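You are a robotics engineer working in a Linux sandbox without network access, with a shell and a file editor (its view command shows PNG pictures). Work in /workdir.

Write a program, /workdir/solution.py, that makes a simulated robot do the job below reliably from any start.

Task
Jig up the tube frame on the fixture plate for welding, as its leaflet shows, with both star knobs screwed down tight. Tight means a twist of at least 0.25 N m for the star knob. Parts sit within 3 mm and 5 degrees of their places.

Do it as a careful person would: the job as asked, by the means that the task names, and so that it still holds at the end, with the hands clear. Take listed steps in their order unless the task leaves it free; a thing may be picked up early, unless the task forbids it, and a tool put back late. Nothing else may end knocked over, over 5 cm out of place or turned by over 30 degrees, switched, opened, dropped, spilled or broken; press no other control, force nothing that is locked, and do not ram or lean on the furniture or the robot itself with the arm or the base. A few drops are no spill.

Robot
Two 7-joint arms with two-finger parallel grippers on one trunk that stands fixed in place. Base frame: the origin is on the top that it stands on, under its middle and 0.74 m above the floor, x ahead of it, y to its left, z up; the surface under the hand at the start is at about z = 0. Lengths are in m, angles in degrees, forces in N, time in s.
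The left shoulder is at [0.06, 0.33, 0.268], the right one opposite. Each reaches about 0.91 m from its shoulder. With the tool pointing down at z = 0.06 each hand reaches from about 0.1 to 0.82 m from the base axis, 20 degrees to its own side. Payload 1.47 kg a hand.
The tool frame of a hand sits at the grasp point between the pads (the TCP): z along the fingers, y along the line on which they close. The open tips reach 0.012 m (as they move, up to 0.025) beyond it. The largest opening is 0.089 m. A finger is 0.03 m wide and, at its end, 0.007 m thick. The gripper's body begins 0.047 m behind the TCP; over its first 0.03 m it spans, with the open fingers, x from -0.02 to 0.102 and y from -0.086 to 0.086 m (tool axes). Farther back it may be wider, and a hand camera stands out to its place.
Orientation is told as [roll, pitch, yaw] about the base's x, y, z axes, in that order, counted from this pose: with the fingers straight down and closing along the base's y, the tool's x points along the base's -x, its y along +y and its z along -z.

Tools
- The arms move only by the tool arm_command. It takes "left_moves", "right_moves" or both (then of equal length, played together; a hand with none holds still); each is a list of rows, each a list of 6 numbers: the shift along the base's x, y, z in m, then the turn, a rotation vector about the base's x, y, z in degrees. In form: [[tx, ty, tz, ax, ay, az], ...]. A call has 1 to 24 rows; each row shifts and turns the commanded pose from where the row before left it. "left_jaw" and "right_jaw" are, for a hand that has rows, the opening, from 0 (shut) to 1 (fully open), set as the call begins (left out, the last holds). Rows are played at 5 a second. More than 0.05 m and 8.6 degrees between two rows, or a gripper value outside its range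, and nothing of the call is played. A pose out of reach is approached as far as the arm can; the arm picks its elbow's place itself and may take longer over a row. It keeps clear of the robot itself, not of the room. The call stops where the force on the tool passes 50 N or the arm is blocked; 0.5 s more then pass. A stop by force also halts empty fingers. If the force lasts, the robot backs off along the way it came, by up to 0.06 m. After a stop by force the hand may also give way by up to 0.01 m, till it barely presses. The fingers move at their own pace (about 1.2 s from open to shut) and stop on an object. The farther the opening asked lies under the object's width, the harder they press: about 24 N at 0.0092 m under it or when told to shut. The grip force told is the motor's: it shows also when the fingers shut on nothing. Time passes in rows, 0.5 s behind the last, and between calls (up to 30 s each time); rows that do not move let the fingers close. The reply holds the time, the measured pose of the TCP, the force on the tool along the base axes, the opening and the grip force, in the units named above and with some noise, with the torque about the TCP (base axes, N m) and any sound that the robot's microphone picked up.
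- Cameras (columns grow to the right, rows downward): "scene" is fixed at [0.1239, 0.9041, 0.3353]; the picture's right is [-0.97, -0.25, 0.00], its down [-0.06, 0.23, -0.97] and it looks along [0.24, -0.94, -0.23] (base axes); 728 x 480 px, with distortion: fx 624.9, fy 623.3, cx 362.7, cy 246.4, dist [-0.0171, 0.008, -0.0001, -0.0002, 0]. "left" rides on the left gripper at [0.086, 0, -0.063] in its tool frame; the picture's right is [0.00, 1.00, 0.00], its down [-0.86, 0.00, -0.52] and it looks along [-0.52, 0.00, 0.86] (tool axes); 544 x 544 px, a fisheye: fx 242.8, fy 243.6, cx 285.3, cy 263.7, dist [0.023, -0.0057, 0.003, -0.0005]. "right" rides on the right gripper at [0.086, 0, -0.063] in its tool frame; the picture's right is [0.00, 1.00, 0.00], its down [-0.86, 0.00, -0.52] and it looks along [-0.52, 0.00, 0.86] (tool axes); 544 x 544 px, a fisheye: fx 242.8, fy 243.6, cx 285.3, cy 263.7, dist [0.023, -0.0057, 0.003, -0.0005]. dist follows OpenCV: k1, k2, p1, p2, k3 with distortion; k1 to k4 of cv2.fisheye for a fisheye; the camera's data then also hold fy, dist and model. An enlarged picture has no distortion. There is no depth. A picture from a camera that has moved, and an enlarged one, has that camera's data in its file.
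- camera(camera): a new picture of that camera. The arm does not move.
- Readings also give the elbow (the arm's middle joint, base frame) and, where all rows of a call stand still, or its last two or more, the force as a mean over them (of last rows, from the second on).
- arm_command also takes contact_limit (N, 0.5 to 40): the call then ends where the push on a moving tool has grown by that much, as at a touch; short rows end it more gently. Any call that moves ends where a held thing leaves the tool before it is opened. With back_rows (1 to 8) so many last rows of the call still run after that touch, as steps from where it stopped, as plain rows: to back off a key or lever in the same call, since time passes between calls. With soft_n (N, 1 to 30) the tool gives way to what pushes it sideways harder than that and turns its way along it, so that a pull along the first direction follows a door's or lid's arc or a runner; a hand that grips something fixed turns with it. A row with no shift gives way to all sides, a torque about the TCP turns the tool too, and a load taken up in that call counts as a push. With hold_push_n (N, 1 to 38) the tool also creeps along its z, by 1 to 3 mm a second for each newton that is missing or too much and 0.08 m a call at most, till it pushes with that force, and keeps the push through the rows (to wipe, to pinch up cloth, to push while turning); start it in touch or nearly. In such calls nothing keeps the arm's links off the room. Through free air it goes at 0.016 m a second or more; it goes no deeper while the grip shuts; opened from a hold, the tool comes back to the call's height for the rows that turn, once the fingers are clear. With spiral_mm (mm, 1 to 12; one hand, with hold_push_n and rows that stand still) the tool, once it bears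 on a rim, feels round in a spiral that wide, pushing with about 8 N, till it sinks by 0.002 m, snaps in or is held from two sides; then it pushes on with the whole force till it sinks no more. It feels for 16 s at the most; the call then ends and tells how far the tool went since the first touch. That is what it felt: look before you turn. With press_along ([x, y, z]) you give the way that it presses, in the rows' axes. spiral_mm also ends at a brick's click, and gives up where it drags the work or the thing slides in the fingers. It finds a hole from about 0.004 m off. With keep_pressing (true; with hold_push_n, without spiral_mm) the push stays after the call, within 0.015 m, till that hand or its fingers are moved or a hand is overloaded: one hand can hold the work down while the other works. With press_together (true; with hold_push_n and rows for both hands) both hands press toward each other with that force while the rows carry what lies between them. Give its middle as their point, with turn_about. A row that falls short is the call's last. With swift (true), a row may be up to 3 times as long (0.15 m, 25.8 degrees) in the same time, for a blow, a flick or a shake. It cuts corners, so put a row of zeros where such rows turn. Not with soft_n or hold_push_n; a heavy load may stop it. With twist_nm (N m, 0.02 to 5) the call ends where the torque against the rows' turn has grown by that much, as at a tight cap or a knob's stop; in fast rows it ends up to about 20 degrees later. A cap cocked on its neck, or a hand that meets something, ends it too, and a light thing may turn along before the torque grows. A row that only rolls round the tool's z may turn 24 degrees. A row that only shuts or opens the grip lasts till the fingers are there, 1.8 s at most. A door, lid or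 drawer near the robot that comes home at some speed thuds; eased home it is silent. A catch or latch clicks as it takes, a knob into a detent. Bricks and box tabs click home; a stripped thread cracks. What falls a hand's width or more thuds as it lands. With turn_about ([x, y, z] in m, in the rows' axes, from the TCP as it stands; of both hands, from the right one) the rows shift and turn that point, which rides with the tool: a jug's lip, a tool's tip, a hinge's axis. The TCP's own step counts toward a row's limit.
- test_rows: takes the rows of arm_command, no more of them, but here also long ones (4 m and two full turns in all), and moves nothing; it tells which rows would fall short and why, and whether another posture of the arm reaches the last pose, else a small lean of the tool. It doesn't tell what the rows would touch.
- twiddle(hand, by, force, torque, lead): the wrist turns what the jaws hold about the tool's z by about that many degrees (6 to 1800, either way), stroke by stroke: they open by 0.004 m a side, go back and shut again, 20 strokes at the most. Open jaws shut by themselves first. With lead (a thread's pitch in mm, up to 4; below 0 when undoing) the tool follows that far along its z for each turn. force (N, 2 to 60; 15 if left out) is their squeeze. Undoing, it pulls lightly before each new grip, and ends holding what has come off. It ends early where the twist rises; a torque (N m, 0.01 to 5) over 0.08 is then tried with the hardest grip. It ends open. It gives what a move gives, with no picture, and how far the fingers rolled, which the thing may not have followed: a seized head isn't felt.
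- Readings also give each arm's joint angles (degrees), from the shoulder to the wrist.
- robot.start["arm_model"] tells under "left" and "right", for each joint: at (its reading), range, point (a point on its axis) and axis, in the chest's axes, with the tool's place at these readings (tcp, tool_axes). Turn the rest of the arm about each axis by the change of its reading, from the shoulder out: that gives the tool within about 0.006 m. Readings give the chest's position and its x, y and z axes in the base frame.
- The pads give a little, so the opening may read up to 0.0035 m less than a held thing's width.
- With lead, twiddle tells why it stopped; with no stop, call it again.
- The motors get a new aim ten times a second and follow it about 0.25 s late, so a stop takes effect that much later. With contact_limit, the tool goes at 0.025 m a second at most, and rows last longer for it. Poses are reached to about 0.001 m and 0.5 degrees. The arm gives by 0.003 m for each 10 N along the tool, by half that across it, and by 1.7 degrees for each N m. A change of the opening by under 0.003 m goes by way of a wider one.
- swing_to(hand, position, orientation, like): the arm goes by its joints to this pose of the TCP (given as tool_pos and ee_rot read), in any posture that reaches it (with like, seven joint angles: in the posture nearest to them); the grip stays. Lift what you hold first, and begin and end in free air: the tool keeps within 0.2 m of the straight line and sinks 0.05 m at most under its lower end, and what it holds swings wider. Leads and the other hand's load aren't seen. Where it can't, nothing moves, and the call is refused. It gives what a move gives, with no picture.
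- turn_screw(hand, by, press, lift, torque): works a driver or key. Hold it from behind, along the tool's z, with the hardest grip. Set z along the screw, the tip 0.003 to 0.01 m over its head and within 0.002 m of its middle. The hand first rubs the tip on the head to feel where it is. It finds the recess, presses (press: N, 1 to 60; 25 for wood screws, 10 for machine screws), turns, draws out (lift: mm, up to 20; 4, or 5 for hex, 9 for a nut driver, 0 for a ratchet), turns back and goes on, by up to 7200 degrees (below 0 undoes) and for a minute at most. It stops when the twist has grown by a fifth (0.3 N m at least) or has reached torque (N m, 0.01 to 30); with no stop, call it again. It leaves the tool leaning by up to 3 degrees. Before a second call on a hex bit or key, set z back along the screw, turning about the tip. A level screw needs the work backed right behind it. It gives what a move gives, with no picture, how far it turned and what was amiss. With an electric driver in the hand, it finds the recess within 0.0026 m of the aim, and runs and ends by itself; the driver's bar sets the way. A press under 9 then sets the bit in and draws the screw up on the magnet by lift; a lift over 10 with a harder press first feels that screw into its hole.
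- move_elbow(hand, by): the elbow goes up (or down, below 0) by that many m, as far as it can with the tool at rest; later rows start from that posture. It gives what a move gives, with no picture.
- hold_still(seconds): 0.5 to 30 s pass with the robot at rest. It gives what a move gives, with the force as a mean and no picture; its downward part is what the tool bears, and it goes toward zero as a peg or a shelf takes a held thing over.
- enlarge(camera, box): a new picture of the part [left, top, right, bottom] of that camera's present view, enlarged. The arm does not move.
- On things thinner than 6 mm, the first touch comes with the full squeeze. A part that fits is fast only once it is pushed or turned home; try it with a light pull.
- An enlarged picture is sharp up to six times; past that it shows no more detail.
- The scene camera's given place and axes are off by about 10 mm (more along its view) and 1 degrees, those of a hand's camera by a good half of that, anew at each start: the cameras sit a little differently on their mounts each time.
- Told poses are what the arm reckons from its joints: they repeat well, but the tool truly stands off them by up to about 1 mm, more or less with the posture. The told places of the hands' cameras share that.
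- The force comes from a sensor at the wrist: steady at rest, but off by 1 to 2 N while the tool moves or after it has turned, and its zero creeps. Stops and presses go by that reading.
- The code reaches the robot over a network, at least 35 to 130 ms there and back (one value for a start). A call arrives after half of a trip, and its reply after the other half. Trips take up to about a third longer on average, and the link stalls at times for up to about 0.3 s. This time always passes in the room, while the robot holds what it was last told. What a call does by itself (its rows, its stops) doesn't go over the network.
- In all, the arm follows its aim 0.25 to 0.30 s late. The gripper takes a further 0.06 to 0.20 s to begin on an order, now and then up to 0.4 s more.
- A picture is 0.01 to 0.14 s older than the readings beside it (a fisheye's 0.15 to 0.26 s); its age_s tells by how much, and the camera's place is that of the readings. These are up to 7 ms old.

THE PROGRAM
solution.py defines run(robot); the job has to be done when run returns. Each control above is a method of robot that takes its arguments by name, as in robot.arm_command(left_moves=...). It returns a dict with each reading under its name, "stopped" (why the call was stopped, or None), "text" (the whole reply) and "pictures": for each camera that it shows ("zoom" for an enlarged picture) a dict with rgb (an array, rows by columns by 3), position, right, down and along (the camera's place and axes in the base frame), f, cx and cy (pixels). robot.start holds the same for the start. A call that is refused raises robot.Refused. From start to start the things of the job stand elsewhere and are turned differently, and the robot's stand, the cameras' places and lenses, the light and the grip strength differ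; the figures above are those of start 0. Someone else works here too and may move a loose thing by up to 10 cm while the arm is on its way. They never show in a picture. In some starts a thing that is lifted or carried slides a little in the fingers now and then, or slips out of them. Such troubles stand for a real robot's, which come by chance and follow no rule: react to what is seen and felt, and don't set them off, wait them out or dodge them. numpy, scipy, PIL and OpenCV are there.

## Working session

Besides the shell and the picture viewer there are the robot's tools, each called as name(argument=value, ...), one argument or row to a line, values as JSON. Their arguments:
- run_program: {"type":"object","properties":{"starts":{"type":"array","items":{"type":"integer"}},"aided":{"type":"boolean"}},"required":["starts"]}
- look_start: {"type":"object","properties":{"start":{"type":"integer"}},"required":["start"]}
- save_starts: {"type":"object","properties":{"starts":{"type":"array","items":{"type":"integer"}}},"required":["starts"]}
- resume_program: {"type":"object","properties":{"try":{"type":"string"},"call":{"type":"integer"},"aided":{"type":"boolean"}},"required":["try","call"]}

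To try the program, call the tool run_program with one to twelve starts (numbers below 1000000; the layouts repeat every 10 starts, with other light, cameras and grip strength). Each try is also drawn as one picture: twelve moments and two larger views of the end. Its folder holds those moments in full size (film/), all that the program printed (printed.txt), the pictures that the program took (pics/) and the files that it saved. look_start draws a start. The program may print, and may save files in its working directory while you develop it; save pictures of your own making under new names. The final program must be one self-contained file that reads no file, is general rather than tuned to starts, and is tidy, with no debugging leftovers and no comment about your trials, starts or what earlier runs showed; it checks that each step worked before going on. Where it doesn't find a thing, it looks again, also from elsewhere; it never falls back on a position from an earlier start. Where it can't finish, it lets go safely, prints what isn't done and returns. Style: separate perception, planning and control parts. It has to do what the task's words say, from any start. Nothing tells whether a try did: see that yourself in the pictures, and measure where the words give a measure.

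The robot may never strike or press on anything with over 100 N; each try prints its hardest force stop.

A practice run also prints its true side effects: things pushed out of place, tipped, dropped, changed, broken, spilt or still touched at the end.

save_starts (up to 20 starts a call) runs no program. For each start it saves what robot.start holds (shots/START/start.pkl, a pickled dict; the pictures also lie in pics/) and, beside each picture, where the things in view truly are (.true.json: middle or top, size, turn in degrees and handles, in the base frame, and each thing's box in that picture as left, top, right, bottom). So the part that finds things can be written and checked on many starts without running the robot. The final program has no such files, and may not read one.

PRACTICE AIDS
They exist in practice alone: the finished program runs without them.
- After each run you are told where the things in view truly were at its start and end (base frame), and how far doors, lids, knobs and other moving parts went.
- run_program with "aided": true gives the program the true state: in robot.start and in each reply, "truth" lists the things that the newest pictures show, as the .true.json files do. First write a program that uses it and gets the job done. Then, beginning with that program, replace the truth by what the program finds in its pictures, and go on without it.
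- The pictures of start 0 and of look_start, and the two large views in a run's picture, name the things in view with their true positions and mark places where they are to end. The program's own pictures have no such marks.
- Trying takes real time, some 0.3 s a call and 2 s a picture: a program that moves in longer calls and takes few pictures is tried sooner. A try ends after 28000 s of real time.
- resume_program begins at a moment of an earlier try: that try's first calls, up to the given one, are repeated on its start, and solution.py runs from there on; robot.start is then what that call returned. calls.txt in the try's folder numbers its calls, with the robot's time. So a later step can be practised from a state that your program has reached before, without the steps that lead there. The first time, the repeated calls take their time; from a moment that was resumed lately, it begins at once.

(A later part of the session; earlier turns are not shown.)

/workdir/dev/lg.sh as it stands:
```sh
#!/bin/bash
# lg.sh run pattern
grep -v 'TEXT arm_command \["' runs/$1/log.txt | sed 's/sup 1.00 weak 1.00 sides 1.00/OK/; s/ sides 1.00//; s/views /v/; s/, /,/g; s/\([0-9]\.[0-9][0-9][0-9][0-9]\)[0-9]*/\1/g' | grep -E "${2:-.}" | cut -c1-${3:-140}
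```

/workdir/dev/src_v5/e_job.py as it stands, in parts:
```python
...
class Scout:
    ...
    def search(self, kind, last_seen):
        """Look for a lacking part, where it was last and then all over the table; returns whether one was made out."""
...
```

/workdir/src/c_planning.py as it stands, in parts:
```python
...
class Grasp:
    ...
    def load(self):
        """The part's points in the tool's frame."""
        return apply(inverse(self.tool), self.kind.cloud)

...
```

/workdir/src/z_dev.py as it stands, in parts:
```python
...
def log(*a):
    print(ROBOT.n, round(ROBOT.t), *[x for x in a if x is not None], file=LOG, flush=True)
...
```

```bash
cd /workdir; python3 - <<'E'
import pickle,glob,numpy as np
for p in sorted(glob.glob('shots/*/start.pkl'),key=lambda s:(int(s.split('/')[1])%10,int(s.split('/')[1]))):
    s=pickle.load(open(p,'rb'))
    print(p.split('/')[1], np.round(s['left_tool_pos'],2), np.round(s['left_joint angles']).astype(int), np.round(s['right_tool_pos'],2), np.round(s['right_joint angles']).astype(int), np.round(s['chest position'],3))
E
grep -h "UNWIND" runs/028_*/log.txt | cut -c1-120
```

```text
0 [0.36 0.14 0.36] [  53  -24  -17  117   -7   86 -142] [ 0.41 -0.21  0.29] [  79  -34  -47  126  -25   80 -138] [-0.    -0.     0.268]
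70 [0.43 0.16 0.3 ] [  40  -14  -14  118   -3   75 -153] [ 0.37 -0.14  0.32] [  62  -25  -24  124  -10   80 -138] [-0.    -0.     0.268]
80 [0.36 0.14 0.37] [  61  -25  -22  116   -9   87 -139] [ 0.4  -0.23  0.29] [  76  -39  -46  129  -27   82 -138] [-0.    -0.     0.268]
1 [0.36 0.15 0.35] [  61  -27  -23  120  -10   85 -139] [ 0.41 -0.21  0.31] [  79  -34  -46  124  -24   82 -138] [-0.    -0.     0.268]
71 [0.45 0.12 0.28] [  33   -7   -4  116    0   70 -151] [ 0.42 -0.26  0.34] [  90  -46  -52  117  -34   94 -135] [-0.     0.     0.268]
81 [0.37 0.11 0.33] [  39  -19   -4  118   -1   80 -144] [ 0.41 -0.21  0.32] [  79  -34  -46  122  -24   85 -139] [ 0.    -0.     0.268]
2 [0.37 0.13 0.32] [  61  -24  -23  123   -9   79 -138] [ 0.35 -0.18  0.37] [  64  -32  -25  119  -13   91 -138] [0.    0.    0.268]
72 [0.37 0.12 0.37] [  60  -22  -21  113   -8   87 -139] [ 0.43 -0.17  0.27] [  82  -24  -51  124  -20   73 -140] [-0.    -0.     0.268]
3 [0.37 0.14 0.37] [  63  -25  -24  116  -10   87 -138] [ 0.37 -0.13  0.3 ] [  54  -23  -18  126   -7   76 -141] [-0.    -0.     0.268]
4 [0.36 0.14 0.33] [  61  -26  -24  124  -10   81 -138] [ 0.41 -0.21  0.29] [  79  -35  -47  126  -26   80 -138] [0.    0.    0.268]
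74 [0.42 0.2  0.28] [  38  -19  -16  127   -5   72 -155] [ 0.4  -0.23  0.32] [  77  -37  -44  123  -25   86 -139] [-0.    -0.     0.268]
5 [0.33 0.2  0.38] [  64  -38  -25  122  -15   94 -138] [ 0.38 -0.09  0.31] [  45  -15   -7  119   -2   75 -141] [-0.     0.     0.268]
15 [0.39 0.29 0.36] [  66  -40  -40  120  -24   93 -148] [ 0.39 -0.05  0.28] [  36   -9    4  118    1   71 -140] [-0.    -0.     0.268]
25 [0.4  0.24 0.31] [  81  -44  -47  126  -31   88 -135] [ 0.39 -0.07  0.29] [  37  -12    1  120    0   72 -142] [0.    0.    0.268]
35 [0.38 0.26 0.34] [  82  -49  -44  123  -32   96 -134] [ 0.45 -0.09  0.28] [  26   -3    6  113    0   71 -149] [ 0.    -0.     0.268]
45 [0.37 0.27 0.38] [  84  -50  -42  118  -31  102 -133] [ 0.38 -0.09  0.32] [  45  -16   -7  118   -2   78 -142] [-0.     0.     0.268]
55 [0.52 0.38 0.27] [  90  -38  -77  110  -38   82 -157] [ 0.46 -0.03  0.33] [  24    5   13   95   -1   80 -142] [0.    0.    0.268]
65 [0.42 0.33 0.27] [-59 -37  46 131  26  78 155] [ 0.39 -0.05  0.32] [  36  -10    4  113    1   77 -140] [ 0.    -0.     0.268]
75 [0.49 0.39 0.29] [-81 -23  62 115  21  77 154] [ 0.38 -0.1   0.32] [  48  -17  -10  119   -3   78 -141] [0.    0.    0.268]
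85 [0.36 0.3  0.34] [  56  -45  -32  128  -22   92 -148] [ 0.38 -0.09  0.3 ] [  46  -15   -8  120   -2   75 -141] [-0.     0.     0.268]
95 [0.35 0.3  0.37] [  56  -45  -31  124  -21   96 -149] [ 0.46 -0.03  0.29] [  28    4    9  102   -1   74 -143] [0.    0.    0.268]
6 [0.37 0.11 0.37] [  50  -19  -13  112   -4   86 -142] [ 0.36 -0.16  0.34] [  63  -31  -25  123  -12   85 -138] [0.    0.    0.268]
66 [0.38 0.11 0.36] [  52  -19  -15  114   -5   84 -141] [ 0.41 -0.21  0.28] [  79  -34  -48  127  -25   78 -138] [-0.    -0.     0.268]
76 [0.38 0.11 0.35] [  50  -19  -13  115   -4   84 -141] [ 0.36 -0.17  0.33] [  62  -31  -25  126  -13   82 -138] [0.    0.    0.268]
7 [0.37 0.12 0.37] [  60  -20  -21  112   -7   87 -139] [ 0.37 -0.14  0.35] [  60  -25  -22  119   -9   84 -139] [-0.     0.     0.268]
77 [0.37 0.13 0.31] [  55  -23  -18  125   -7   77 -140] [ 0.42 -0.2   0.27] [  80  -31  -49  127  -24   76 -138] [ 0.    -0.     0.268]
8 [0.43 0.18 0.31] [  39  -17  -15  120   -4   76 -154] [ 0.41 -0.22  0.32] [  78  -35  -45  122  -24   85 -139] [0.    0.    0.268]
78 [0.43 0.17 0.3 ] [  40  -16  -14  120   -4   75 -153] [ 0.35 -0.18  0.36] [  62  -34  -24  123  -13   89 -138] [-0.     0.     0.268]
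9 [0.37 0.12 0.31] [  61  -22  -22  124   -8   77 -138] [ 0.35 -0.17  0.37] [  64  -31  -25  119  -13   90 -138] [-0.     0.     0.268]
79 [0.35 0.17 0.33] [  62  -32  -25  126  -13   84 -138] [ 0.36 -0.15  0.33] [  60  -28  -23  125  -11   82 -139] [-0.    -0.     0.268]
200 352 UNWIND [ 145.2  -21.7 -106.1  127.5  -27.8   50.   -33.2]
367 569 UNWIND [ 141.5  -80.2  -78.5  130.7  -74.8   92.6 -131.3]
379 585 UNWIND [ 136.3  -25.3  -90.   134.4  -33.6   50.4 -156. ]
118 204 UNWIND [ 146.7  -17.4 -108.4  128.5  -22.6   47.9 -127. ]
226 363 UNWIND [136.5 -55.3 -74.7 140.4 -56.2  72.7 -83.7]
279 438 UNWIND [148.5 -39.6 -98.3 123.1 -46.8  60.4 -14.4]
409 630 UNWIND [ 137.8  -43.7 -107.2  120.1  -51.7   57.5 -106.2]
644 963 UNWIND [ 145.   -72.7  -78.3  107.5  -69.7   95.3 -104.6]
942 1400 UNWIND [ 157.3  -32.  -107.5  108.1  -33.9   65.4 -162.9]
332 469 UNWIND [ 138.2  -63.5  -83.1  132.   -65.4   77.2 -136. ]
344 484 UNWIND [ 138.   -39.4  -88.5  132.2  -47.3   59.4 -146.4]
309 488 UNWIND [ 138.5  -61.9  -83.5  131.6  -64.1   76.7 -136.4]
321 503 UNWIND [ 138.4  -48.6  -86.5  131.5  -54.7   65.6 -141.7]
285 410 UNWIND [ 153.9  -60.9  -89.4  112.4  -62.7   80.2 -141.3]
297 426 UNWIND [ 138.4  -47.3  -86.6  131.7  -53.9   65.1 -141.9]
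338 500 UNWIND [ 137.8  -60.6  -83.5  131.9  -63.4   75.3 -136.6]
350 515 UNWIND [ 136.7  -23.8  -90.6  134.2  -31.8   49.9 -157.3]
484 689 UNWIND [145.5 -32.7 -91.5 127.8 -39.3  58.2 -58.5]
5 7 UNWIND [ -94.5 -114.2   44.2  130.    78.5  155.1  175.4]
314 510 UNWIND [-101.8  -10.3  143.6  125.9    8.4   46.4  126.3]
389 617 UNWIND [ 137.9  -64.3  -82.9  132.3  -65.8   77.8 -135.6]
401 632 UNWIND [ 136.9  -25.3  -90.4  134.1  -33.6   50.8 -156. ]
532 801 UNWIND [162.9 -37.3 -98.4 120.7 -43.   61.  -93.7]
317 429 UNWIND [ 138.   -33.4  -89.8  132.5  -41.5   55.7 -150.5]
282 404 UNWIND [ 138.1  -63.1  -83.   132.1  -65.3   77.2 -136. ]
297 421 UNWIND [ 155.3  -36.1 -104.9  115.1  -40.1   61.  -156.1]
426 608 UNWIND [ 145.7  -75.1  -76.8  107.4  -71.6   97.6 -103.5]
297 454 UNWIND [ 163.2  -25.9 -115.7  108.2  -26.4   62.7  -76.8]
347 521 UNWIND [ 138.7  -64.9  -82.9  131.7  -66.1   78.6 -135.6]
359 536 UNWIND [ 137.3  -24.   -90.9  133.8  -31.6   50.3 -157.5]
281 412 UNWIND [ 137.6  -61.6  -83.6  132.3  -64.2   75.5 -136.8]
293 427 UNWIND [ 138.1  -37.6  -88.6  132.5  -46.3   58.7 -146.3]
```

```bash
cd /workdir; dev/lg.sh 028_start66 "." 260 | awk '$1>=150 && $1<=420' | grep -v "before grasp\|shut\|local plate\|inspect\|in hand\|lowered" | head -70; cat runs/028_start66/printed.txt
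```

```text
150 253   chose right [216.6,-194.0,54.7,8.5,-29.3,-75.8] [129.7,17.2,36.3,-0.0,60.0,-75.0] 0
156 278   down [-0.0,-0.5,0.8,-0.0,0.2,-0.0] False [ 0.1 -0.1  0. ] j4 168.3
159 288 TEXT arm_command ['the right forearm leant on something,up to 47 N']
159 288 STOP stopped in row 23 (right hand): the arm was blocked (forearm on something outside); the commanded pose is now the measured one
159 288 BLOCKED [130.3,17.2,68.1,2.4,59.5,-72.5] [129.7,17.2,50.3,-0.0,60.0,-75.0] [ 0.1  0.  -1.3] [ 129.9  -82.6 -122.9  159.3 -144.9   13.9   27.6]
159 288 MISHAP the right arm was blocked
163 295 TEXT arm_command ['the right forearm leant on something,up to 53 N']
163 295 STOP stopped in row 10 (right hand): the arm was blocked (forearm on something outside); the commanded pose is now the measured one
163 295 BLOCKED [131.0,15.9,64.7,2.3,59.4,-72.4] [129.7,17.2,50.3,-0.0,60.0,-75.0] [-0.2 -0.1 -1.3] [ 130.   -82.5 -123.5  159.  -145.1   13.5   27.2]
164 297 TEXT arm_command ['the right forearm leant on something,up to 57 N']
164 297 STOP stopped in row 6 (right hand): the arm was blocked (forearm on something outside); the commanded pose is now the measured one
168 307 STEP 3 stop pin 3
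188 324 SEARCH stop pin [0.131 0.016 0.065] TRUE [([130,32,23],0)]
188 324   strays stop pin 3 [([132,32,22],8,'m1.16 r0.81'),([269,-110,40],21,'m0.72 r0.15'),([207,-123,49],162,'m0.67 r0.14')]
200 354   close TRUE [([130,32,23],0)]
200 354   strays stop pin 4 [([129,32,22],0,'m1.30 r0.76')]
201 354   chose left [128.7,31.8,49.0,0.2,-0.1,-37.7] [425.9,-60.6,65.2,0.0,0.0,-45.1] 0
207 369   down [0.3,-0.1,0.4,0.2,0.1,0.0] False [0.2 0.5 0.2] j4 161.8
220 386 STEP 4 stop pin 1
223 391   chose right [277.8,-294.0,54.8,0.0,0.0,0.0] [225.9,-60.3,65.2,0.0,0.0,-0.1] 0
229 400   down [-0.6,0.8,-0.2,0.3,0.1,-0.1] False [ 0.2 -0.3  0.1] j4 173.9
242 416 STEP 5 stop pin 1
243 416   chose right [225.6,-293.9,55.3,0.0,0.0,-15.0] [325.9,-110.5,65.2,0.0,0.0,-15.1] 0
249 424   down [-0.1,0.4,0.1,0.4,-0.1,0.3] False [ 0.2 -0.3  0.3] j4 181.1
262 440 STEP 6 long tube 1
265 443   chose left [272.8,213.1,27.5,0.0,0.0,176.8] [248.5,14.6,62.0,0.0,0.0,89.9] 0
272 455   down [0.2,0.1,-0.0,0.2,-0.1,-0.1] False [-0.1  0.1  0.3] j4 173.3
289 479 STEP 7 long tube 1
290 479   chose left [315.8,257.7,27.7,-0.0,0.0,179.9] [403.5,14.4,62.0,0.0,0.0,269.9] 0
296 489   down [0.2,0.0,0.2,0.1,-0.0,-0.1] False [ 0.  -0.2  0.1] j4 168.4
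314 510 STEP 8 short tube 1
314 510 UNWIND [-101.8  -10.3  143.6  125.9    8.4   46.4  126.3]
317 518   chose left [279.5,306.7,27.9,-0.0,0.0,182.8] [289.8,-87.9,62.0,0.0,0.0,179.9] 0
324 530   down [-0.1,0.1,-0.2,0.0,-0.1,-0.0] False [ 0.1 -0.1  0.3] j4 178.7
341 550 STEP 9 short tube 1
342 550   chose left [355.1,348.7,28.3,-0.0,0.0,179.8] [290.3,117.1,62.0,0.0,0.0,-0.1] 0
348 560   down [0.4,-0.4,-0.3,-0.1,0.2,0.0] False [-0.2  0.3  0.3] j4 164.4
366 586 STEP 10 corner gusset 1
369 590   chose right [371.7,-201.9,37.2,0.0,0.0,-89.9] [363.8,-48.4,59.6,0.0,0.0,44.9] 0
375 599   down [0.8,0.2,-0.2,-0.0,-0.0,-0.2] False [0.1 0.1 0.2] j4 150.1
389 617 STEP 10 corner gusset 2
389 617 UNWIND [ 137.9  -64.3  -82.9  132.3  -65.8   77.8 -135.6]
392 621   chose right [350.9,-24.3,60.2,0.0,0.0,44.9] [366.9,-38.7,60.3,0.0,0.0,44.9] 0
399 630   pushed [-0.0,-0.0,0.2,-0.0,-0.1,0.2] False [-0.9  0.9 -0.8]
401 632 STEP 11 corner gusset 1
401 632 UNWIND [ 136.9  -25.3  -90.4  134.1  -33.6   50.8 -156. ]
404 635   chose right [371.7,-282.0,36.9,0.0,-0.0,-89.7] [288.2,77.5,59.6,0.0,0.0,-135.1] 0
410 644   down [0.2,0.1,0.4,0.5,-0.1,0.2] False [-0.3  0.2 -0.1] j4 160.3
Trying again: the stop pin slipped out of the fingers.
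Trying again: the right arm was blocked.
Trying again: the clamp bar slipped out of the fingers.
The frame is jigged up.
```

```bash
cd /workdir; sed -n 1,329p src/a_model.py
```

```text
"""Jig up the tube frame on the fixture plate, in the order of its leaflet.

Lengths are in metres and angles in degrees. A "pose" is a 4 x 4 matrix; a hand's
"stance" is [x, y, z, roll, pitch, yaw] with the yaw counted on past a full turn.
"""
import contextlib
import copy
import itertools
from dataclasses import dataclass, replace

import cv2
import numpy as np
from scipy.ndimage import minimum_filter1d
from scipy.optimize import least_squares
from scipy.spatial import cKDTree
from scipy.spatial.transform import Rotation

# ======================================================================================
# Geometry
# ======================================================================================

FINGERS_DOWN = np.diag([-1.0, 1.0, -1.0, 1.0])


def make_pose(x=0.0, y=0.0, z=0.0, roll=0.0, pitch=0.0, yaw=0.0):
    pose = np.eye(4)
    pose[:3, :3] = Rotation.from_euler("xyz", [roll, pitch, yaw], degrees=True).as_matrix()
    pose[:3, 3] = x, y, z
    return pose


def small_pose(step):
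    """The pose of a shift (m) and a rotation vector (rad)."""
    pose = np.eye(4)
    pose[:3, :3] = cv2.Rodrigues(np.asarray(step[3:6], float))[0]
    pose[:3, 3] = step[:3]
    return pose


def apply(pose, points):
    return np.asarray(points) @ pose[:3, :3].T + pose[:3, 3]


def inverse(pose):
    return np.linalg.inv(pose)


def wrap(angle, period=360.0):
    return (angle + period / 2) % period - period / 2


def yaw_of(pose):
    return np.degrees(np.arctan2(pose[1, 0], pose[0, 0]))


def tilt_of(pose):
    return np.degrees(np.arccos(np.clip(pose[2, 2], -1, 1)))


def tool_pose(stance):
    return make_pose(*stance) @ FINGERS_DOWN


def stance_of(pose, near_yaw):
    angles = Rotation.from_matrix((pose @ FINGERS_DOWN)[:3, :3]).as_euler("xyz", degrees=True)
    angles[2] = near_yaw + wrap(angles[2] - near_yaw)
    return np.r_[pose[:3, 3], angles]


def raised(stance, by):
    return stance + np.r_[0, 0, by, 0, 0, 0]


def backed(stance, by):
    """The stance moved as steeply upward as the faces of its pads allow."""
    closing = tool_pose(stance)[:3, 1]
    way = np.array([0, 0, 1]) - closing[2] * closing
    return stance + np.r_[by * way / np.linalg.norm(way), 0, 0, 0]


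def corners(boxes):
    """The eight corners of each box (low corner, high corner)."""
    return np.array([list(itertools.product(*zip(low, high))) for low, high in boxes])


def circle(radius, count=32):
    angles = np.arange(count) * 2 * np.pi / count
    return radius * np.c_[np.cos(angles), np.sin(angles)]


def rectangle(length, width):
    return np.array([[-1, -1], [1, -1], [1, 1], [-1, 1]]) * [length / 2, width / 2]


def walk_outline(outline, spacing):
    """Points along an anticlockwise outline, with the outward normal and the side's number there.

    An outline of many corners counts as having four sides.
    """
    points, normals, sides = [], [], []
    for side, (a, b) in enumerate(zip(outline, np.roll(outline, -1, axis=0))):
        length = np.linalg.norm(b - a)
        count = max(1, round(length / spacing))
        points += [a + (b - a) * (k + 0.5) / count for k in range(count)]
        normals += [(b - a)[::-1] * [1, -1] / length] * count
        sides += [side if len(outline) < 8 else 4 * side // len(outline)] * count
    return np.array(points), np.array(normals), np.array(sides)


def cover(outline, z, spacing=0.003):
    """Points that cover a level outline and its inside."""
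    steps = [np.arange(low, high, spacing) for low, high in zip(outline.min(0), outline.max(0))]
    inside = [spot for spot in itertools.product(*steps) if cv2.pointPolygonTest(np.float32(outline), spot, False) > 0]
    spots = np.vstack([outline, walk_outline(outline, 0.0025)[0], *inside])
    return np.c_[spots, np.full(len(spots), z)]


# A sample of an edge: the two faces that meet there, and the side of the model that it belongs to.
# A side of -1 may help a fit but need not be found. A smooth edge shows only as a silhouette.
EDGE = np.dtype([("point", float, 3), ("tangent", float, 3), ("faces", float, (2, 3)), ("side", int), ("smooth", bool)])


def rim(outline, z, spacing, slopes, first_side=0, one_side=False):
    """Edge samples of a level outline, between faces of two slopes (0: a top, 180: a bottom)."""
    points, normals, sides = walk_outline(outline, spacing)
    edges = np.zeros(len(points), EDGE)
    edges["point"][:, :2], edges["point"][:, 2] = points, z
    edges["tangent"][:, :2] = normals[:, ::-1] * [-1, 1]
    edges["faces"][..., :2] = normals[:, None] * np.sin(np.radians(slopes))[:, None]
    edges["faces"][..., 2] = np.cos(np.radians(slopes))
    edges["side"] = first_side + (0 if one_side else sides)
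    return edges


def uprights(outline, top, bottom, first_side):
    """Edge samples down the corners of an outline; those of a round one are smooth."""
    normals, heights = walk_outline(outline, 1.0)[1], np.arange(bottom + 0.001, top, 0.002)
    edges = np.zeros((len(heights), len(outline)), EDGE)
    edges["point"][..., :2], edges["point"][..., 2] = outline, heights[:, None]
    edges["tangent"][..., 2] = 1
    edges["faces"][..., :2] = np.stack([normals, np.roll(normals, 1, axis=0)], 1)
    edges["smooth"] = len(outline) >= 8
    edges["side"] = first_side + (0 if len(outline) >= 8 else np.arange(len(outline)))
    return edges.ravel()


# ======================================================================================
# The kit: its parts, and their places as the leaflet shows them
# ======================================================================================


@dataclass(eq=False)
class Kind:
    """A kind of part. Its origin is the middle of its top face; jaws close along its y."""
    name: str
    outline: np.ndarray      # of the body, seen from above
    height: float            # of the body
    turns: int               # how many turns about z look alike; 0 for a round part
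    colour: str
    grip_depth: float        # how far below its top the finger tips take it
    entry: float             # how far above its place it may first touch the jig
    bore: np.ndarray = None  # outline of the hole in its top face
    face: np.ndarray = None  # the outline that stands out on top, if not the body's
    chamfer: float = 0.0     # from that face down to the body's outline
    shank: float = 0.0       # length of the round shank under the body
    shank_radius: float = 0.0
    hollow: bool = False     # open at both ends

    def __post_init__(self):
        self.radius = np.linalg.norm(self.outline, axis=1).max()
        self.width = np.ptp(self.outline[:, 1])
        self.length = self.height + self.shank
        self.middle = np.array([0, 0, -self.length / 2])
        self.span = np.hypot(self.radius, self.length / 2)
        self.is_long = bool(self.radius > 0.05)
        self.face = self.outline if self.face is None else self.face
        layers = [cover(self.outline, z) for z in np.linspace(0, -self.height, 2 + int(self.height / 0.01))]
        layers += [cover(circle(self.shank_radius, 12), -self.length)] if self.shank else []
        self.cloud = np.vstack(layers)
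        points, normals, _ = walk_outline(self.outline, self.radius / 4)
        self.core = np.c_[points - min(0.003 + self.chamfer, self.width / 8) * normals, np.full(len(points), -self.height / 2)]
        self.edges = np.concatenate(list(self.trace_edges()))

    def trace_edges(self):
        spacing, face_below = 0.004 if self.is_long else 0.002, self.outline if self.chamfer else self.face
        yield rim(self.face, 0, spacing, (0, 0 if self.chamfer else 90))
        yield rim(face_below, -self.height, spacing, (90, 180), 10)
        yield uprights(self.outline, -self.chamfer, -self.height, 20)
        if self.chamfer:
            yield rim(circle(self.radius - self.chamfer), -0.0003, spacing, (0, 45), 29, True)
            yield rim(self.outline, -self.chamfer, spacing, (45, 90), 30, True)
        if self.bore is not None:
            yield rim(self.bore, 0, spacing, (0, 0), 31, True)
            yield rim(circle(0.005, 20) if self.shank else self.bore, -self.length, spacing, (180, 180), 32, True)
        if self.shank > 0.01:
            yield rim(circle(self.shank_radius - 0.001, 20), -self.length, spacing, (90, 180), 33, True)
            yield uprights(circle(self.shank_radius), -self.height - 0.003, -self.length, 34)
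        elif self.shank:
            yield rim(circle(self.shank_radius), -self.length, spacing, (130, 180), 35)

    def edges_at(self, pose):
        """Its edges as they count in this pose: marks on top and the outline from above must be found."""
        up, faces = pose[2, :3], self.edges["faces"]
        open_end = self.hollow & (np.abs(faces[..., 0]) > 0.5)
        low, high = np.sort(np.where(open_end, -1, faces @ up)).T
        edges = self.edges.copy()
        needed = np.where(edges["smooth"], np.abs(high) < 0.6, (high > 0.45) & ((low < 0.45) | (low == high)))
        edges["side"][~needed] = -1
        return edges[(np.abs(edges["tangent"] @ up) < 0.8) & ((faces @ up).max(1) > -0.7)]


def mitred(length):
    half = length / 2
    return np.array([[-half, -0.01], [half, -0.01], [half - 0.02, 0.01], [0.02 - half, 0.01]])


def star(radius):
    """A seven-lobed outline with one tip on its y axis."""
    return circle(radius, 28)[:, ::-1] * [-1, 1] * np.tile([1, 0.903, 0.805, 0.903], 7)[:, None]


PIN = Kind("stop pin", circle(0.0125), 0.0273, 0, "steel or yellow", 0.021, 0.018,
           face=circle(0.008), chamfer=0.0025, shank=0.018, shank_radius=0.0078)
LONG_TUBE = Kind("long tube", mitred(0.223), 0.020, 1, "steel", 0.017, 0.025, hollow=True)
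SHORT_TUBE = Kind("short tube", mitred(0.173), 0.020, 1, "steel", 0.017, 0.025, hollow=True)
GUSSET = Kind("corner gusset", np.array([[-31.1, -15.9], [31.1, -15.9], [36, -11], [9.1, 15.9],
                                         [-9.1, 15.9], [-36, -11]]) / 1000, 0.008, 1, "steel", 0.007, 0.020)
BAR = Kind("clamp bar", rectangle(0.172, 0.025), 0.012, 2, "red", 0.010, 0.025, bore=circle(0.0055, 20))
WASHER = Kind("clamp washer", circle(0.012), 0.004, 0, "steel", 0.004, 0.013,
              bore=circle(0.006, 20), face=circle(0.0115))
KNOB = Kind("star knob", star(0.02), 0.016, 7, "black", 0.015, 0.009,
            bore=star(0.00595), face=star(0.0195), shank=0.004, shank_radius=0.012)
KINDS = (PIN, LONG_TUBE, SHORT_TUBE, GUSSET, BAR, WASHER, KNOB)
TUBES = (LONG_TUBE, SHORT_TUBE)

# The plate's origin is the middle of its top face; its y runs through both studs.
PLATE_OUTLINE = rectangle(0.25, 0.30)
PLATE_HEIGHT = 0.034
HOLES = np.array([[x, y, 0] for x in np.linspace(-0.1, 0.1, 5) for y in np.linspace(-0.125, 0.125, 6)])
HOLE_RADIUS = 0.008
RINGS = np.array([[0, 0.125], [0.1, 0.075], [-0.1, 0.075], [0.1, -0.075], [-0.1, -0.075], [0, -0.125]])
RING_RADIUS = 0.015
STUDS = np.array([[0, 0.05], [0, -0.05]])
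STUD_HEIGHT = 0.045
PLATE_BOX = (np.r_[PLATE_OUTLINE[0], -PLATE_HEIGHT], np.r_[PLATE_OUTLINE[2], 0])
STUD_BOX = (np.array([-0.006, -0.006, 0]), np.array([0.006, 0.006, STUD_HEIGHT]))
THREAD_PITCH = 0.0015
THREAD_LEFT = 0.0065  # for a knob to go down, once it has been started
PLATE_EDGES = np.concatenate([rim(circle(HOLE_RADIUS, 16) + hole[:2], 0, 1, (0, 0), one_side=True) for hole in HOLES]
                             + [rim(circle(RING_RADIUS) + ring, 0, 1, (0, 0), one_side=True) for ring in RINGS])


# The boards of the racks: the kinds that they bear, how far they reach beyond these along and across, their height.
RACK_BOARDS = (((PIN,), 0.030, 0.028, 0.024), ((WASHER,), 0.042, 0.006, 0.012),
               ((GUSSET,), 0.019, 0.012, 0.012), ((GUSSET, WASHER), 0.036, 0.030, 0.004))
RACK_FLOORS = {PIN: 0.024, GUSSET: 0.012, WASHER: 0.012}


@dataclass(eq=False)
class Part:
    kind: Kind
    pose: np.ndarray

    @property
    def cloud(self):
        return apply(self.pose, self.kind.cloud)

    @property
    def middle(self):
        return apply(self.pose, self.kind.middle)

    @property
    def screen(self):
        """A box just inside its body."""
        outline = self.kind.outline
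        return self.pose, (np.r_[outline.min(0), -self.kind.height] + 0.0013, np.r_[outline.max(0), 0] - 0.0013)

    def holds(self, point, margin=0.004):
        return np.linalg.norm(self.cloud - point, axis=1).min() < margin

    def right_way_up(self):
        """The same part, turned over if it lies on its back and both its faces are alike."""
        if self.kind.shank or self.pose[2, 2] >= 0:
            return self
        return Part(self.kind, self.pose @ make_pose(z=-self.kind.height, pitch=180))


def leaflet_places():
    """Every part at its place in the plate's frame, in the leaflet's order."""
    ends = (make_pose(), make_pose(yaw=180))
    corner = make_pose(0.0675, -0.0925, GUSSET.height, yaw=-135)
    on_studs = ((BAR, 0.032), (WASHER, 0.036), (KNOB, 0.056))
    return ([Part(PIN, make_pose(*ring, PIN.height)) for ring in RINGS]
            + [Part(LONG_TUBE, end @ make_pose(-0.0775, 0, LONG_TUBE.height, yaw=-90)) for end in ends]
            + [Part(SHORT_TUBE, end @ make_pose(0, -0.1025, SHORT_TUBE.height)) for end in ends]
            + [Part(GUSSET, end @ corner @ make_pose(y=-0.0249)) for end in ends]
            + [Part(kind, make_pose(*stud, z)) for kind, z in on_studs for stud in STUDS])


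# ======================================================================================
# The robot's hand
# ======================================================================================

FULL_OPENING = 0.0887


def finger_reach(opening):
    """How far the finger tips stand beyond the TCP; the fingers swing on links."""
    return np.sqrt(0.055 ** 2 - (opening / 2 - 0.009) ** 2) - 0.030


def hand_boxes(opening):
    """The gripper as boxes (low corner, high corner) in its tool frame."""
    tip, pad = finger_reach(opening), opening / 2
    finger = [((-0.0155, pad, tip - 0.043), (0.0155, pad + 0.007, tip)),
              ((-0.008, pad + 0.007, tip - 0.043), (0.008, pad + 0.013, tip - 0.008)),
              ((-0.015, pad, tip - 0.055), (0.015, pad + 0.020, tip - 0.043)),
              ((-0.015, pad, tip - 0.070), (0.015, pad + 0.034, tip - 0.055)),
              ((-0.015, 0.0, -0.090), (0.015, pad + 0.047, tip - 0.070))]
    mirrored = [((a[0], -b[1], a[2]), (b[0], -a[1], b[2])) for a, b in finger]
    body = [((-0.028, -0.052, -0.150), (0.028, 0.052, -0.047))]
    return np.array(finger + mirrored + body)


CAMERA_PLACE = (0.086, 0.0, -0.063)
CAMERA_AND_WRIST = np.array([((0.060, -0.020, -0.110), (0.105, 0.020, -0.047)),
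                             ((-0.060, -0.020, -0.150), (-0.028, 0.020, -0.075)),
                             ((-0.045, -0.045, -0.330), (0.045, 0.045, -0.150))])
HAND_CORNERS = corners([*hand_boxes(0.02), *hand_boxes(FULL_OPENING), *CAMERA_AND_WRIST]).reshape(-1, 3)
```

```bash
cd /workdir; cat > dev/fk.py <<'E'
import pickle, numpy as np
from scipy.spatial.transform import Rotation as R
S=pickle.load(open('/workdir/shots/66/start.pkl','rb'))
def fk(side,q,s=S):
    m=s['arm_model'][side]
    T=np.eye(4); pts=[]
    for a,p,ax,qq in zip(m['at'],m['point'],m['axis'],q):
        p=np.array(p); pts.append(T[:3,:3]@p+T[:3,3])
        Rm=R.from_rotvec(np.array(ax)/np.linalg.norm(ax)*np.radians(qq-a)).as_matrix()
        M=np.eye(4); M[:3,:3]=Rm; M[:3,3]=p-Rm@p
        T=T@M
    tcp=T[:3,:3]@np.array(m['tcp'])+T[:3,3]
    ax=T[:3,:3]@np.array(m['tool_axes']).T
    o=np.array([0,0,0.268])
    return np.array(pts)+o, tcp+o, ax
if __name__=='__main__':
    np.set_printoptions(precision=3,suppress=True)
    print(fk('right',[129.9,-82.6,-122.9,159.3,-144.9,13.9,27.6]))
    print(fk('left',[-94.5,-114.2,44.2,130.,78.5,155.1,175.4]))
    print(fk('left',[-59,-37,46,131,26,78,155]))
    for h in ([60,-35,-27,122,-15,88,-140],):
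        print(fk('left',h)[1:], fk('right',h)[1:])
        for q0 in ([-59,-37,46,131,26,78,155],[-81,-23,62,115,21,77,154]):
            for t in np.linspace(0,1,9):
                p,tcp,ax=fk('left',np.array(q0)*(1-t)+np.array(h)*t); print(tcp,ax[:,2],p[3])
E
python3 dev/fk.py; ls runs/028_start66/film
```

```text
(array([[ 0.06 , -0.33 ,  0.268],
       [ 0.06 , -0.33 ,  0.268],
       [ 0.246, -0.553,  0.306],
       [ 0.283, -0.527,  0.277],
       [ 0.23 , -0.211,  0.135],
       [ 0.23 , -0.211,  0.135],
       [ 0.164, -0.107,  0.144]]), array([0.132, 0.018, 0.068]), array([[-0.152,  0.964, -0.218],
       [ 0.484,  0.265,  0.834],
       [ 0.862,  0.021, -0.507]]))
(array([[0.06 , 0.33 , 0.268],
       [0.06 , 0.33 , 0.268],
       [0.081, 0.064, 0.148],
       [0.119, 0.051, 0.182],
       [0.331, 0.123, 0.452],
       [0.331, 0.123, 0.452],
       [0.366, 0.156, 0.339]]), array([0.334, 0.133, 0.194]), array([[-0.784, -0.583, -0.215],
       [-0.563,  0.812, -0.152],
       [ 0.264,  0.001, -0.965]]))
(array([[ 0.06 ,  0.33 ,  0.268],
       [ 0.06 ,  0.33 ,  0.268],
       [-0.031,  0.179,  0.502],
       [ 0.017,  0.184,  0.524],
       [ 0.347,  0.303,  0.52 ],
       [ 0.347,  0.303,  0.52 ],
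       [ 0.416,  0.335,  0.423]]), array([0.415, 0.336, 0.274]), array([[-1.   , -0.004, -0.002],
       [-0.004,  1.   ,  0.004],
       [ 0.002,  0.004, -1.   ]]))
(array([0.367, 0.211, 0.365]), array([[-0.999, -0.046,  0.026],
       [-0.046,  0.999, -0.022],
       [-0.025, -0.023, -0.999]])) (array([ 0.367, -0.211,  0.365]), array([[-0.999,  0.046,  0.026],
       [ 0.046,  0.999,  0.022],
       [-0.025,  0.023, -0.999]]))
[0.415 0.336 0.274] [-0.002  0.004 -1.   ] [0.017 0.184 0.524]
[0.405 0.306 0.306] [ 0.037  0.018 -0.999] [-0.02   0.209  0.528]
[0.393 0.283 0.333] [ 0.071  0.017 -0.997] [-0.048  0.242  0.531]
[0.38  0.265 0.355] [ 0.095  0.004 -0.995] [-0.065  0.281  0.534]
[0.37  0.252 0.37 ] [ 0.106 -0.014 -0.994] [-0.07   0.322  0.536]
[0.363 0.243 0.379] [ 0.102 -0.031 -0.994] [-0.064  0.364  0.537]
[0.361 0.234 0.381] [ 0.085 -0.042 -0.995] [-0.046  0.401  0.537]
[0.363 0.224 0.376] [ 0.058 -0.04  -0.998] [-0.019  0.432  0.536]
[0.367 0.211 0.365] [ 0.026 -0.022 -0.999] [0.016 0.454 0.535]
[0.488 0.392 0.295] [ 0.004 -0.003 -1.   ] [0.091 0.232 0.547]
[0.474 0.353 0.322] [ 0.025  0.054 -0.998] [0.056 0.23  0.548]
[0.456 0.319 0.348] [ 0.06   0.088 -0.994] [0.02  0.241 0.549]
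[0.435 0.291 0.37 ] [ 0.098  0.096 -0.991] [-0.011  0.263  0.549]
[0.414 0.27  0.387] [ 0.127  0.083 -0.988] [-0.034  0.297  0.549]
[0.396 0.254 0.395] [ 0.138  0.053 -0.989] [-0.044  0.337  0.547]
[0.382 0.241 0.395] [ 0.126  0.017 -0.992] [-0.039  0.38   0.544]
[0.373 0.228 0.385] [ 0.087 -0.012 -0.996] [-0.019  0.421  0.54 ]
[0.367 0.211 0.365] [ 0.026 -0.022 -0.999] [0.016 0.454 0.535]
00_0s.png
01_27s.png
02_103s.png
03_134s.png
04_198s.png
05_268s.png
06_384s.png
07_479s.png
08_660s.png
09_827s.png
10_1158s.png
11_1242s.png
```

```bash
cd /workdir; cat > /tmp/leans.py <<'E'
import glob,re,ast,numpy as np
from scipy.spatial.transform import Rotation as R
rows=[]
for f in sorted(glob.glob('runs/*/log.txt')):
    L=open(f).read().split('\n')
    for i,l in enumerate(L):
        m=re.search(r'chose (left|right) (\[.*?\]) (\[.*?\])',l)
        if not m: continue
        side=m.group(1)
        nxt=[]
        for k in L[i+1:]:
            if 'STEP' in k or 'chose' in k: break
            nxt.append(k)
        nxt='\n'.join(nxt)
        for name,s in zip(('take','put'),(m.group(2),m.group(3))):
            s=np.array(ast.literal_eval(s))
            z=R.from_euler('xyz',s[3:],degrees=True).as_matrix()@[0,0,-1]
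            lean=np.degrees(np.arccos(-z[2]))
            if lean<44: continue
            w=s[:3]/1e3-0.247*z
            o=w[:2]-[0.06,0.33*(1 if side=='left' else -1)]
            c=o@z[:2]/np.linalg.norm(o)/np.linalg.norm(z[:2])
            done=('shut' in nxt) if name=='take' else ('set down' in nxt)
            rows.append((round(c,2),round(lean),name,side,np.round(w*1e3).astype(int).tolist(),round(np.linalg.norm(o),2),done,'leant' in nxt,'BLOCKED' in nxt,'SHORT' in nxt,f.split('/')[1]))
for r in sorted(rows,reverse=True): print(*r)
E
python3 /tmp/leans.py; grep -h "leant" runs/*/log.txt | cut -c1-150
```

```text
373 588 TEXT arm_command ['the right forearm leant on something, up to 42 N', 'hardest press of base, trunk or arm so far: 39 N']
329 540 TEXT arm_command ['right hand out of reach, approached as far as the arm can: row 17 (row 17: joint 2, 4 at its end (1 is at the shoulder); sh
331 541 TEXT arm_command ['the right forearm leant on something, up to 44 N', 'hardest press of base, trunk or arm so far: 42 N']
332 542 TEXT arm_command ['right hand out of reach, approached as far as the arm can: row 1 (row 1: joint 2, 4 at its end (1 is at the shoulder); shor
333 543 TEXT arm_command ['the right forearm leant on something, up to 26 N', 'heard: thud', 'hardest press of base, trunk or arm so far: 42 N']
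334 544 TEXT arm_command ['the right forearm leant on something, up to 26 N', 'hardest press of base, trunk or arm so far: 42 N']
159 288 TEXT arm_command ['the right forearm leant on something, up to 47 N']
163 295 TEXT arm_command ['the right forearm leant on something, up to 53 N']
164 297 TEXT arm_command ['the right forearm leant on something, up to 57 N']/tmp/leans.py:18: RuntimeWarning: invalid value encountered in arccos
  lean=np.degrees(np.arccos(-z[2]))
/tmp/leans.py:22: RuntimeWarning: invalid value encountered in scalar divide
  c=o@z[:2]/np.linalg.norm(o)/np.linalg.norm(z[:2])
Traceback (most recent call last):
  File "/tmp/leans.py", line 24, in <module>
    rows.append((round(c,2),round(lean),name,side,np.round(w*1e3).astype(int).tolist(),round(np.linalg.norm(o),2),done,'leant' in nxt,'BLOCKED' in nxt,'SHORT' in nxt,f.split('/')[1]))
                            ~~~~~^^^^^^
ValueError: cannot convert float NaN to integer
```

View /workdir/runs/028_start66/film/05_268s.png

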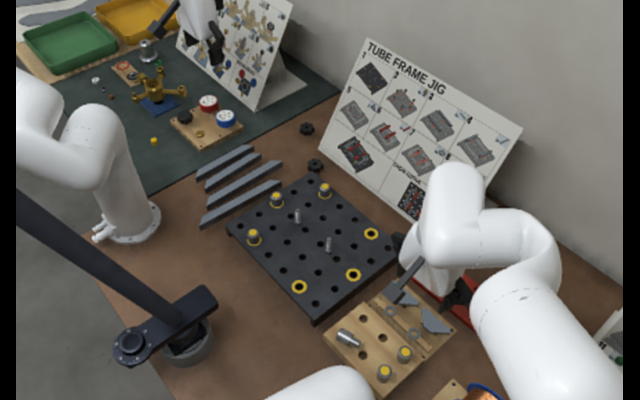

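```bash
cd /workdir; sed -i 's/lean=np.degrees(np.arccos(-z\[2\]))/lean=np.degrees(np.arccos(min(1,-z[2])))/' /tmp/leans.py; python3 /tmp/leans.py; grep -l "leant" runs/*/log.txt
```

```text
0.82 60 put left [44, 154, 160] 0.18 False False False False 019_start28
0.8 55 take right [357, -123, 235] 0.36 True False False False 018_start21
0.77 60 take left [300, 347, 150] 0.24 True False False False 027_start48
0.68 60 take left [234, 358, 152] 0.18 False False False True 022_start32
0.68 54 put left [259, 267, 175] 0.21 False False False False 027_start45
0.56 60 take left [264, 383, 153] 0.21 True False False False 027_start48
0.55 60 put right [185, -189, 160] 0.19 False True True False 028_start66
0.55 60 put left [177, 200, 151] 0.18 True False False False 027_start49
0.48 60 put left [189, 207, 164] 0.18 True False False False 027_start43
0.47 60 put left [189, 208, 164] 0.18 True False False False 027_start49
0.32 54 put left [160, 34, 209] 0.31 True False False False 027_start44
0.32 54 put left [160, 34, 209] 0.31 False False False True 027_start44
0.17 60 take left [319, 438, 154] 0.28 True False False False 022_start32
-0.06 60 put left [343, 518, 161] 0.34 True False False False 019_start25
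-0.25 61 take right [453, -354, 181] 0.39 True False False False 025_start43
-0.29 49 take right [260, -221, 195] 0.23 True False False False 027_start50
-0.3 48 take right [256, -208, 195] 0.23 True False False False 027_start50
-0.33 59 take right [328, -377, 185] 0.27 True False False False 019_start24
-0.51 60 put right [254, -280, 160] 0.2 True False False False 027_start53
-0.53 54 put left [170, 126, 175] 0.23 True False False False 025_start42
-0.56 60 put left [-72, 136, 160] 0.23 True False False False 019_start27
-0.56 54 put left [260, 195, 175] 0.24 True False False False 027_start45
-0.58 60 put left [-77, 135, 157] 0.24 True False False False 019_start25
-0.58 54 put left [-63, 156, 176] 0.21 True False False False 019_start30
-0.59 60 put right [-82, -133, 160] 0.24 False True True False 027_start42
-0.59 60 put right [-92, -124, 160] 0.26 True False False False 025_start42
-0.61 60 take left [507, 423, 149] 0.46 True False False False 022_start32
-0.62 50 put right [318, -277, 198] 0.26 True False False False 019_start31
-0.68 54 put left [-83, 175, 176] 0.21 True False False False 019_start31
-0.69 54 put left [549, 212, 176] 0.5 True False False False 027_start45
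-0.7 54 put left [300, 93, 176] 0.34 True False False False 019_start27
-0.73 60 put right [-77, -146, 151] 0.23 True False False False 019_start30
-0.75 50 take right [333, -268, 189] 0.28 True False False False 019_start30
-0.76 60 put right [-33, 201, 148] 0.54 True False False False 021_start32
-0.79 54 put left [560, 124, 175] 0.54 True False False False 027_start57
-0.8 54 put left [550, 124, 175] 0.53 True False False False 025_start47
-0.85 54 put left [468, 114, 175] 0.46 True False False False 025_start43
-0.85 49 take right [346, -221, 189] 0.31 True False False False 019_start30
-0.9 54 put left [500, 116, 209] 0.49 True False False False 027_start55
-0.92 60 put right [81, 151, 160] 0.48 True False False False 019_start28
-0.98 60 take right [524, -422, 154] 0.47 True False False False 019_start24
-0.98 60 put right [140, 100, 155] 0.44 True False False False 027_start48
-1.0 58 take left [174, -265, 156] 0.61 True False False False 021_start32
-1.0 58 take left [170, -263, 159] 0.6 True False False False 021_start32
-1.0 54 put left [483, 316, 176] 0.42 True False False False 018_start21
-1.0 54 put left [463, 316, 176] 0.4 True False False False 018_start21
runs/019_start24/log.txt
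runs/027_start42/log.txt
runs/028_start66/log.txt
```

```bash
cd /workdir; dev/lg.sh 028_start60 "." 200 | grep -n -B8 -A8 "cannot be made out" | cut -c1-200; echo ....; dev/lg.sh 028_start60 "." 170 | grep -B7 -A1 "met something" | cut -c1-170
```

```text
62-158 256   pushed home [-0.3,-0.3,0.3,0.1,-0.3,0.2] [0.  0.3 0.4] stopped in row 6 (right hand): it sank and bears again,or is held from two sides; the commanded pose is now the measured one
63-161 260   inspect ([-0.6,0.12,0.13],-0.0,0.0) OK v1
64-161 260 STEP 6 long tube 1
65-164 263   chose left [309.0,205.8,27.8,-0.0,-0.0,6.5] [249.5,13.5,62.0,0.0,0.0,269.9] 0
66-166 266   before grasp ([-0.09,-0.38,0.51],-0.11,0.0) OK v1 0.026 0.017
67-170 271   down [0.1,-0.4,0.4,0.1,0.2,0.1] False [-0.1 -0.1  0.1] j4 167.1
68-171 272   shut 0.02 0.02
69-177 284   in hand ([1.68,-0.5,-1.64],0.2,0.11) sup 0.77 weak 0.50 v1 2
70:177 284 MISHAP the long tube cannot be made out in the fingers
71-181 294   set down [0.1,0.0,2.4,0.3,0.0,0.3] True [ 0.   0.1 -2. ]
72-184 299 STEP 6 long tube 2
73-211 326 SEARCH long tube [0.15  0.013 0.01 ] TRUE [([150,13,10],0)]
74-211 326   strays long tube 4 [([150,12,10],0,'m1.30 r0.72'),([142,10,34],162,'m0.75 r0.52')]
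75-226 363   close TRUE [([150,13,10],0)]
76-226 363   strays long tube 5 [([150,12,10],2,'m1.30 r0.72')]
77-226 363 UNWIND [136.5 -55.3 -74.7 140.4 -56.2  72.7 -83.7]
78-229 378   chose right [149.6,12.0,27.8,1.5,-0.2,-89.8] [249.5,13.5,62.0,0.0,0.0,-90.1] 0
....
644 963   no option right 0
644 963   no option left 0
644 963 UNWIND [ 145.   -72.7  -78.3  107.5  -69.7   95.3 -104.6]
647 968   chose right [369.3,-152.8,20.0,0.2,13.9,-90.1] [145.5,-136.9,21.6,0.0,24.0,-30.0] 0
649 973   before grasp ([-0.41,-0.05,0.32],-0.31,0.21) sup 0.74 weak 0.06 v1 0.0758 0.0143
650 975   down [0.2,-0.2,26.7,0.2,0.0,0.4] True [ 0.1 -1.   1.5] j4 156.3
651 976   down [0.4,-0.7,27.5,-0.3,0.1,0.1] True [-3.1 -3.8  9.8] j4 156.0
651 976 MISHAP the fingers met something on their way to the corner gusset
652 977 STEP 10 corner gusset 7
--
703 1051   review short tube ([-1.24,-0.07,0.0],0.2,0.79) OK v2
703 1051   no option right 0
703 1051   no option left 0
704 1051   chose right [369.6,-152.6,19.9,0.0,13.8,-90.1] [145.5,-136.9,21.6,0.0,24.0,-30.0] 0
706 1056   before grasp ([-0.09,0.91,-1.59],-0.44,1.04) sup 0.76 weak 0.13 v1 0.076 0.0143
707 1058   down [0.6,0.3,27.9,0.0,-0.3,0.3] True [ 0.3 -0.2  1.2] j4 156.6
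708 1059   down [0.9,0.1,27.8,0.1,0.1,-0.0] True [ 0.5 -0.8  1.7] j4 156.8
708 1059 MISHAP the fingers met something on their way to the corner gusset
709 1060 STEP 10 corner gusset 8
```

```bash
cd /workdir; dev/lg.sh 028_start73 "STEP (8|9|1[0-7])|pushed|inspect|review|MISHAP" 150 | sed -n '/STEP 8/,$p' | head -70
```

```text
209 316 STEP 8 short tube 1
233 348   inspect ([-0.88,-0.62,0.2],-0.04,0.0) OK v1
233 348 STEP 9 short tube 1
258 380   inspect ([-0.44,-0.7,-0.33],-0.13,0.0) OK v1
258 380 STEP 10 corner gusset 1
281 412   inspect ([-0.31,0.15,-0.42],0.07,0.0) OK v1
281 412 STEP 10 corner gusset 2
291 425   pushed [-0.4,-0.1,-0.4,-0.1,0.0,-0.0] False [-0.1  0.2 -0.3]
293 427   inspect ([0.07,0.16,-0.44],-0.13,0.0) sup 0.99 weak 0.97 sides 0.75 v1
293 427 STEP 11 corner gusset 1
315 456   inspect ([-0.36,0.43,-0.95],0.1,0.0) OK v1
315 456 STEP 11 corner gusset 2
326 471   pushed [0.2,-0.6,-1.0,0.0,0.0,-0.0] False [ 0.4 -1.4  0.4]
328 473   inspect ([1.91,-0.04,-0.52],-1.8,0.0) sup 1.00 weak 1.00 sides 0.75 v1
331 476   inspect ([2.0,-0.07,-0.96],-2.06,0.0) sup 0.99 weak 0.95 v1
331 476 STEP 12 clamp bar 1
343 485   review stop pin ([0.47,0.16,-0.63],-0.01,1.36) sup 0.92 weak 0.77 v4
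343 485   review stop pin ([0.28,0.03,-0.18],-0.0,1.37) sup 0.96 weak 0.88 v4
343 485   review stop pin ([-0.32,-0.08,-1.0],-0.0,0.27) sup 0.93 weak 0.88 v3
343 485   review stop pin ([0.17,0.02,-0.06],0.08,1.77) sup 0.97 weak 0.91 v3
343 485   review stop pin ([-0.54,-0.28,-0.26],-0.0,0.1) sup 0.94 weak 0.72 v1
343 485   review stop pin ([0.13,-0.59,-0.21],0.0,1.13) sup 0.97 weak 0.84 v2
343 485   review long tube ([0.11,-0.26,-0.26],-0.03,0.4) sup 0.99 weak 0.96 v3
343 485   review long tube ([0.03,-0.19,0.08],-0.04,1.92) sup 0.95 weak 0.82 v4
343 485   review short tube ([0.08,-0.63,-0.42],-0.09,1.2) OK v2
343 485   review short tube ([1.01,-0.41,-0.92],-1.82,1.16) sup 0.95 weak 0.79 v4
343 485   review corner gusset ([0.17,-0.11,-0.14],-0.23,0.13) sup 0.98 weak 0.96 v3
343 485   review corner gusset ([2.03,-0.24,-0.48],-2.05,0.69) sup 0.86 weak 0.48 v4
366 518   inspect ([-1.29,0.24,0.76],0.16,0.0) sup 1.00 weak 1.00 sides 0.80 v1
369 520   inspect ([0.53,0.36,0.41],0.12,0.0) sup 0.98 weak 0.95 sides 0.60 v1
372 522   inspect ([0.55,0.88,0.2],0.16,0.0) sup 1.00 weak 1.00 sides 0.60 v1
375 524   inspect ([0.68,0.37,0.24],0.15,0.0) sup 0.99 weak 0.98 sides 0.80 v1
375 524 STEP 13 clamp bar 1
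395 551   inspect ([0.36,0.84,0.16],-0.04,0.0) sup 0.99 weak 0.95 sides 0.80 v1
395 551 STEP 14 clamp washer 1
415 572   inspect ([-0.64,0.73,-0.03],0.0,0.0) sup 1.00 weak 1.00 sides 0.80 v0
415 572 STEP 15 clamp washer 1
435 596   inspect ([-0.12,0.33,0.08],-0.0,0.0) sup 1.00 weak 1.00 sides 0.80 v0
435 596 STEP 16 star knob 1
465 768 STEP 17 star knob 1
505 941   review stop pin ([0.77,0.43,-0.68],-0.0,1.01) sup 0.96 weak 0.88 v4
505 941   review stop pin ([0.76,0.25,-0.27],-0.01,1.28) sup 0.98 weak 0.95 v4
505 941   review stop pin ([-0.17,0.25,-0.65],0.09,0.78) sup 0.93 weak 0.78 v4
505 941   review stop pin ([0.64,0.15,-0.28],-0.0,0.86) sup 1.00 weak 0.98 v2
505 941   review stop pin ([-0.34,-0.08,-0.34],0.0,1.42) sup 0.82 weak 0.72 v2
505 941   review stop pin ([0.45,-0.48,-0.79],-0.0,0.7) sup 0.97 weak 0.86 v2
505 941   review long tube ([-0.15,-0.08,-0.68],-0.09,0.35) sup 1.00 weak 0.99 v3
505 941   review long tube ([-0.3,-0.66,-0.55],-0.02,1.7) sup 0.95 weak 0.86 v2
505 941   review short tube ([0.27,-0.21,1.01],-0.27,1.66) sup 1.00 weak 0.99 v2
505 941   review short tube ([0.64,-0.51,-0.7],-1.76,0.93) sup 0.98 weak 0.90 v4
505 941   review corner gusset ([-0.37,0.2,-0.88],-0.42,0.25) sup 0.91 weak 0.71 v1
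505 941   review corner gusset ([2.12,-0.13,-0.56],-2.48,1.01) sup 0.94 weak 0.86 v2
505 941   review clamp bar ([1.13,0.34,-0.56],0.28,0.41) sup 0.96 weak 0.92 sides 0.80 v4
505 941   review clamp bar ([0.33,0.57,-0.29],0.08,0.12) sup 0.97 weak 0.92 sides 0.80 v2
505 941   review clamp washer ([-0.64,0.73,-0.03],0.0,0.0) sup 0.00 weak 0.00 sides 0.00 v0
505 941   review clamp washer ([-0.12,0.33,0.08],-0.0,0.0) sup 0.00 weak 0.00 sides 0.00 v0
```

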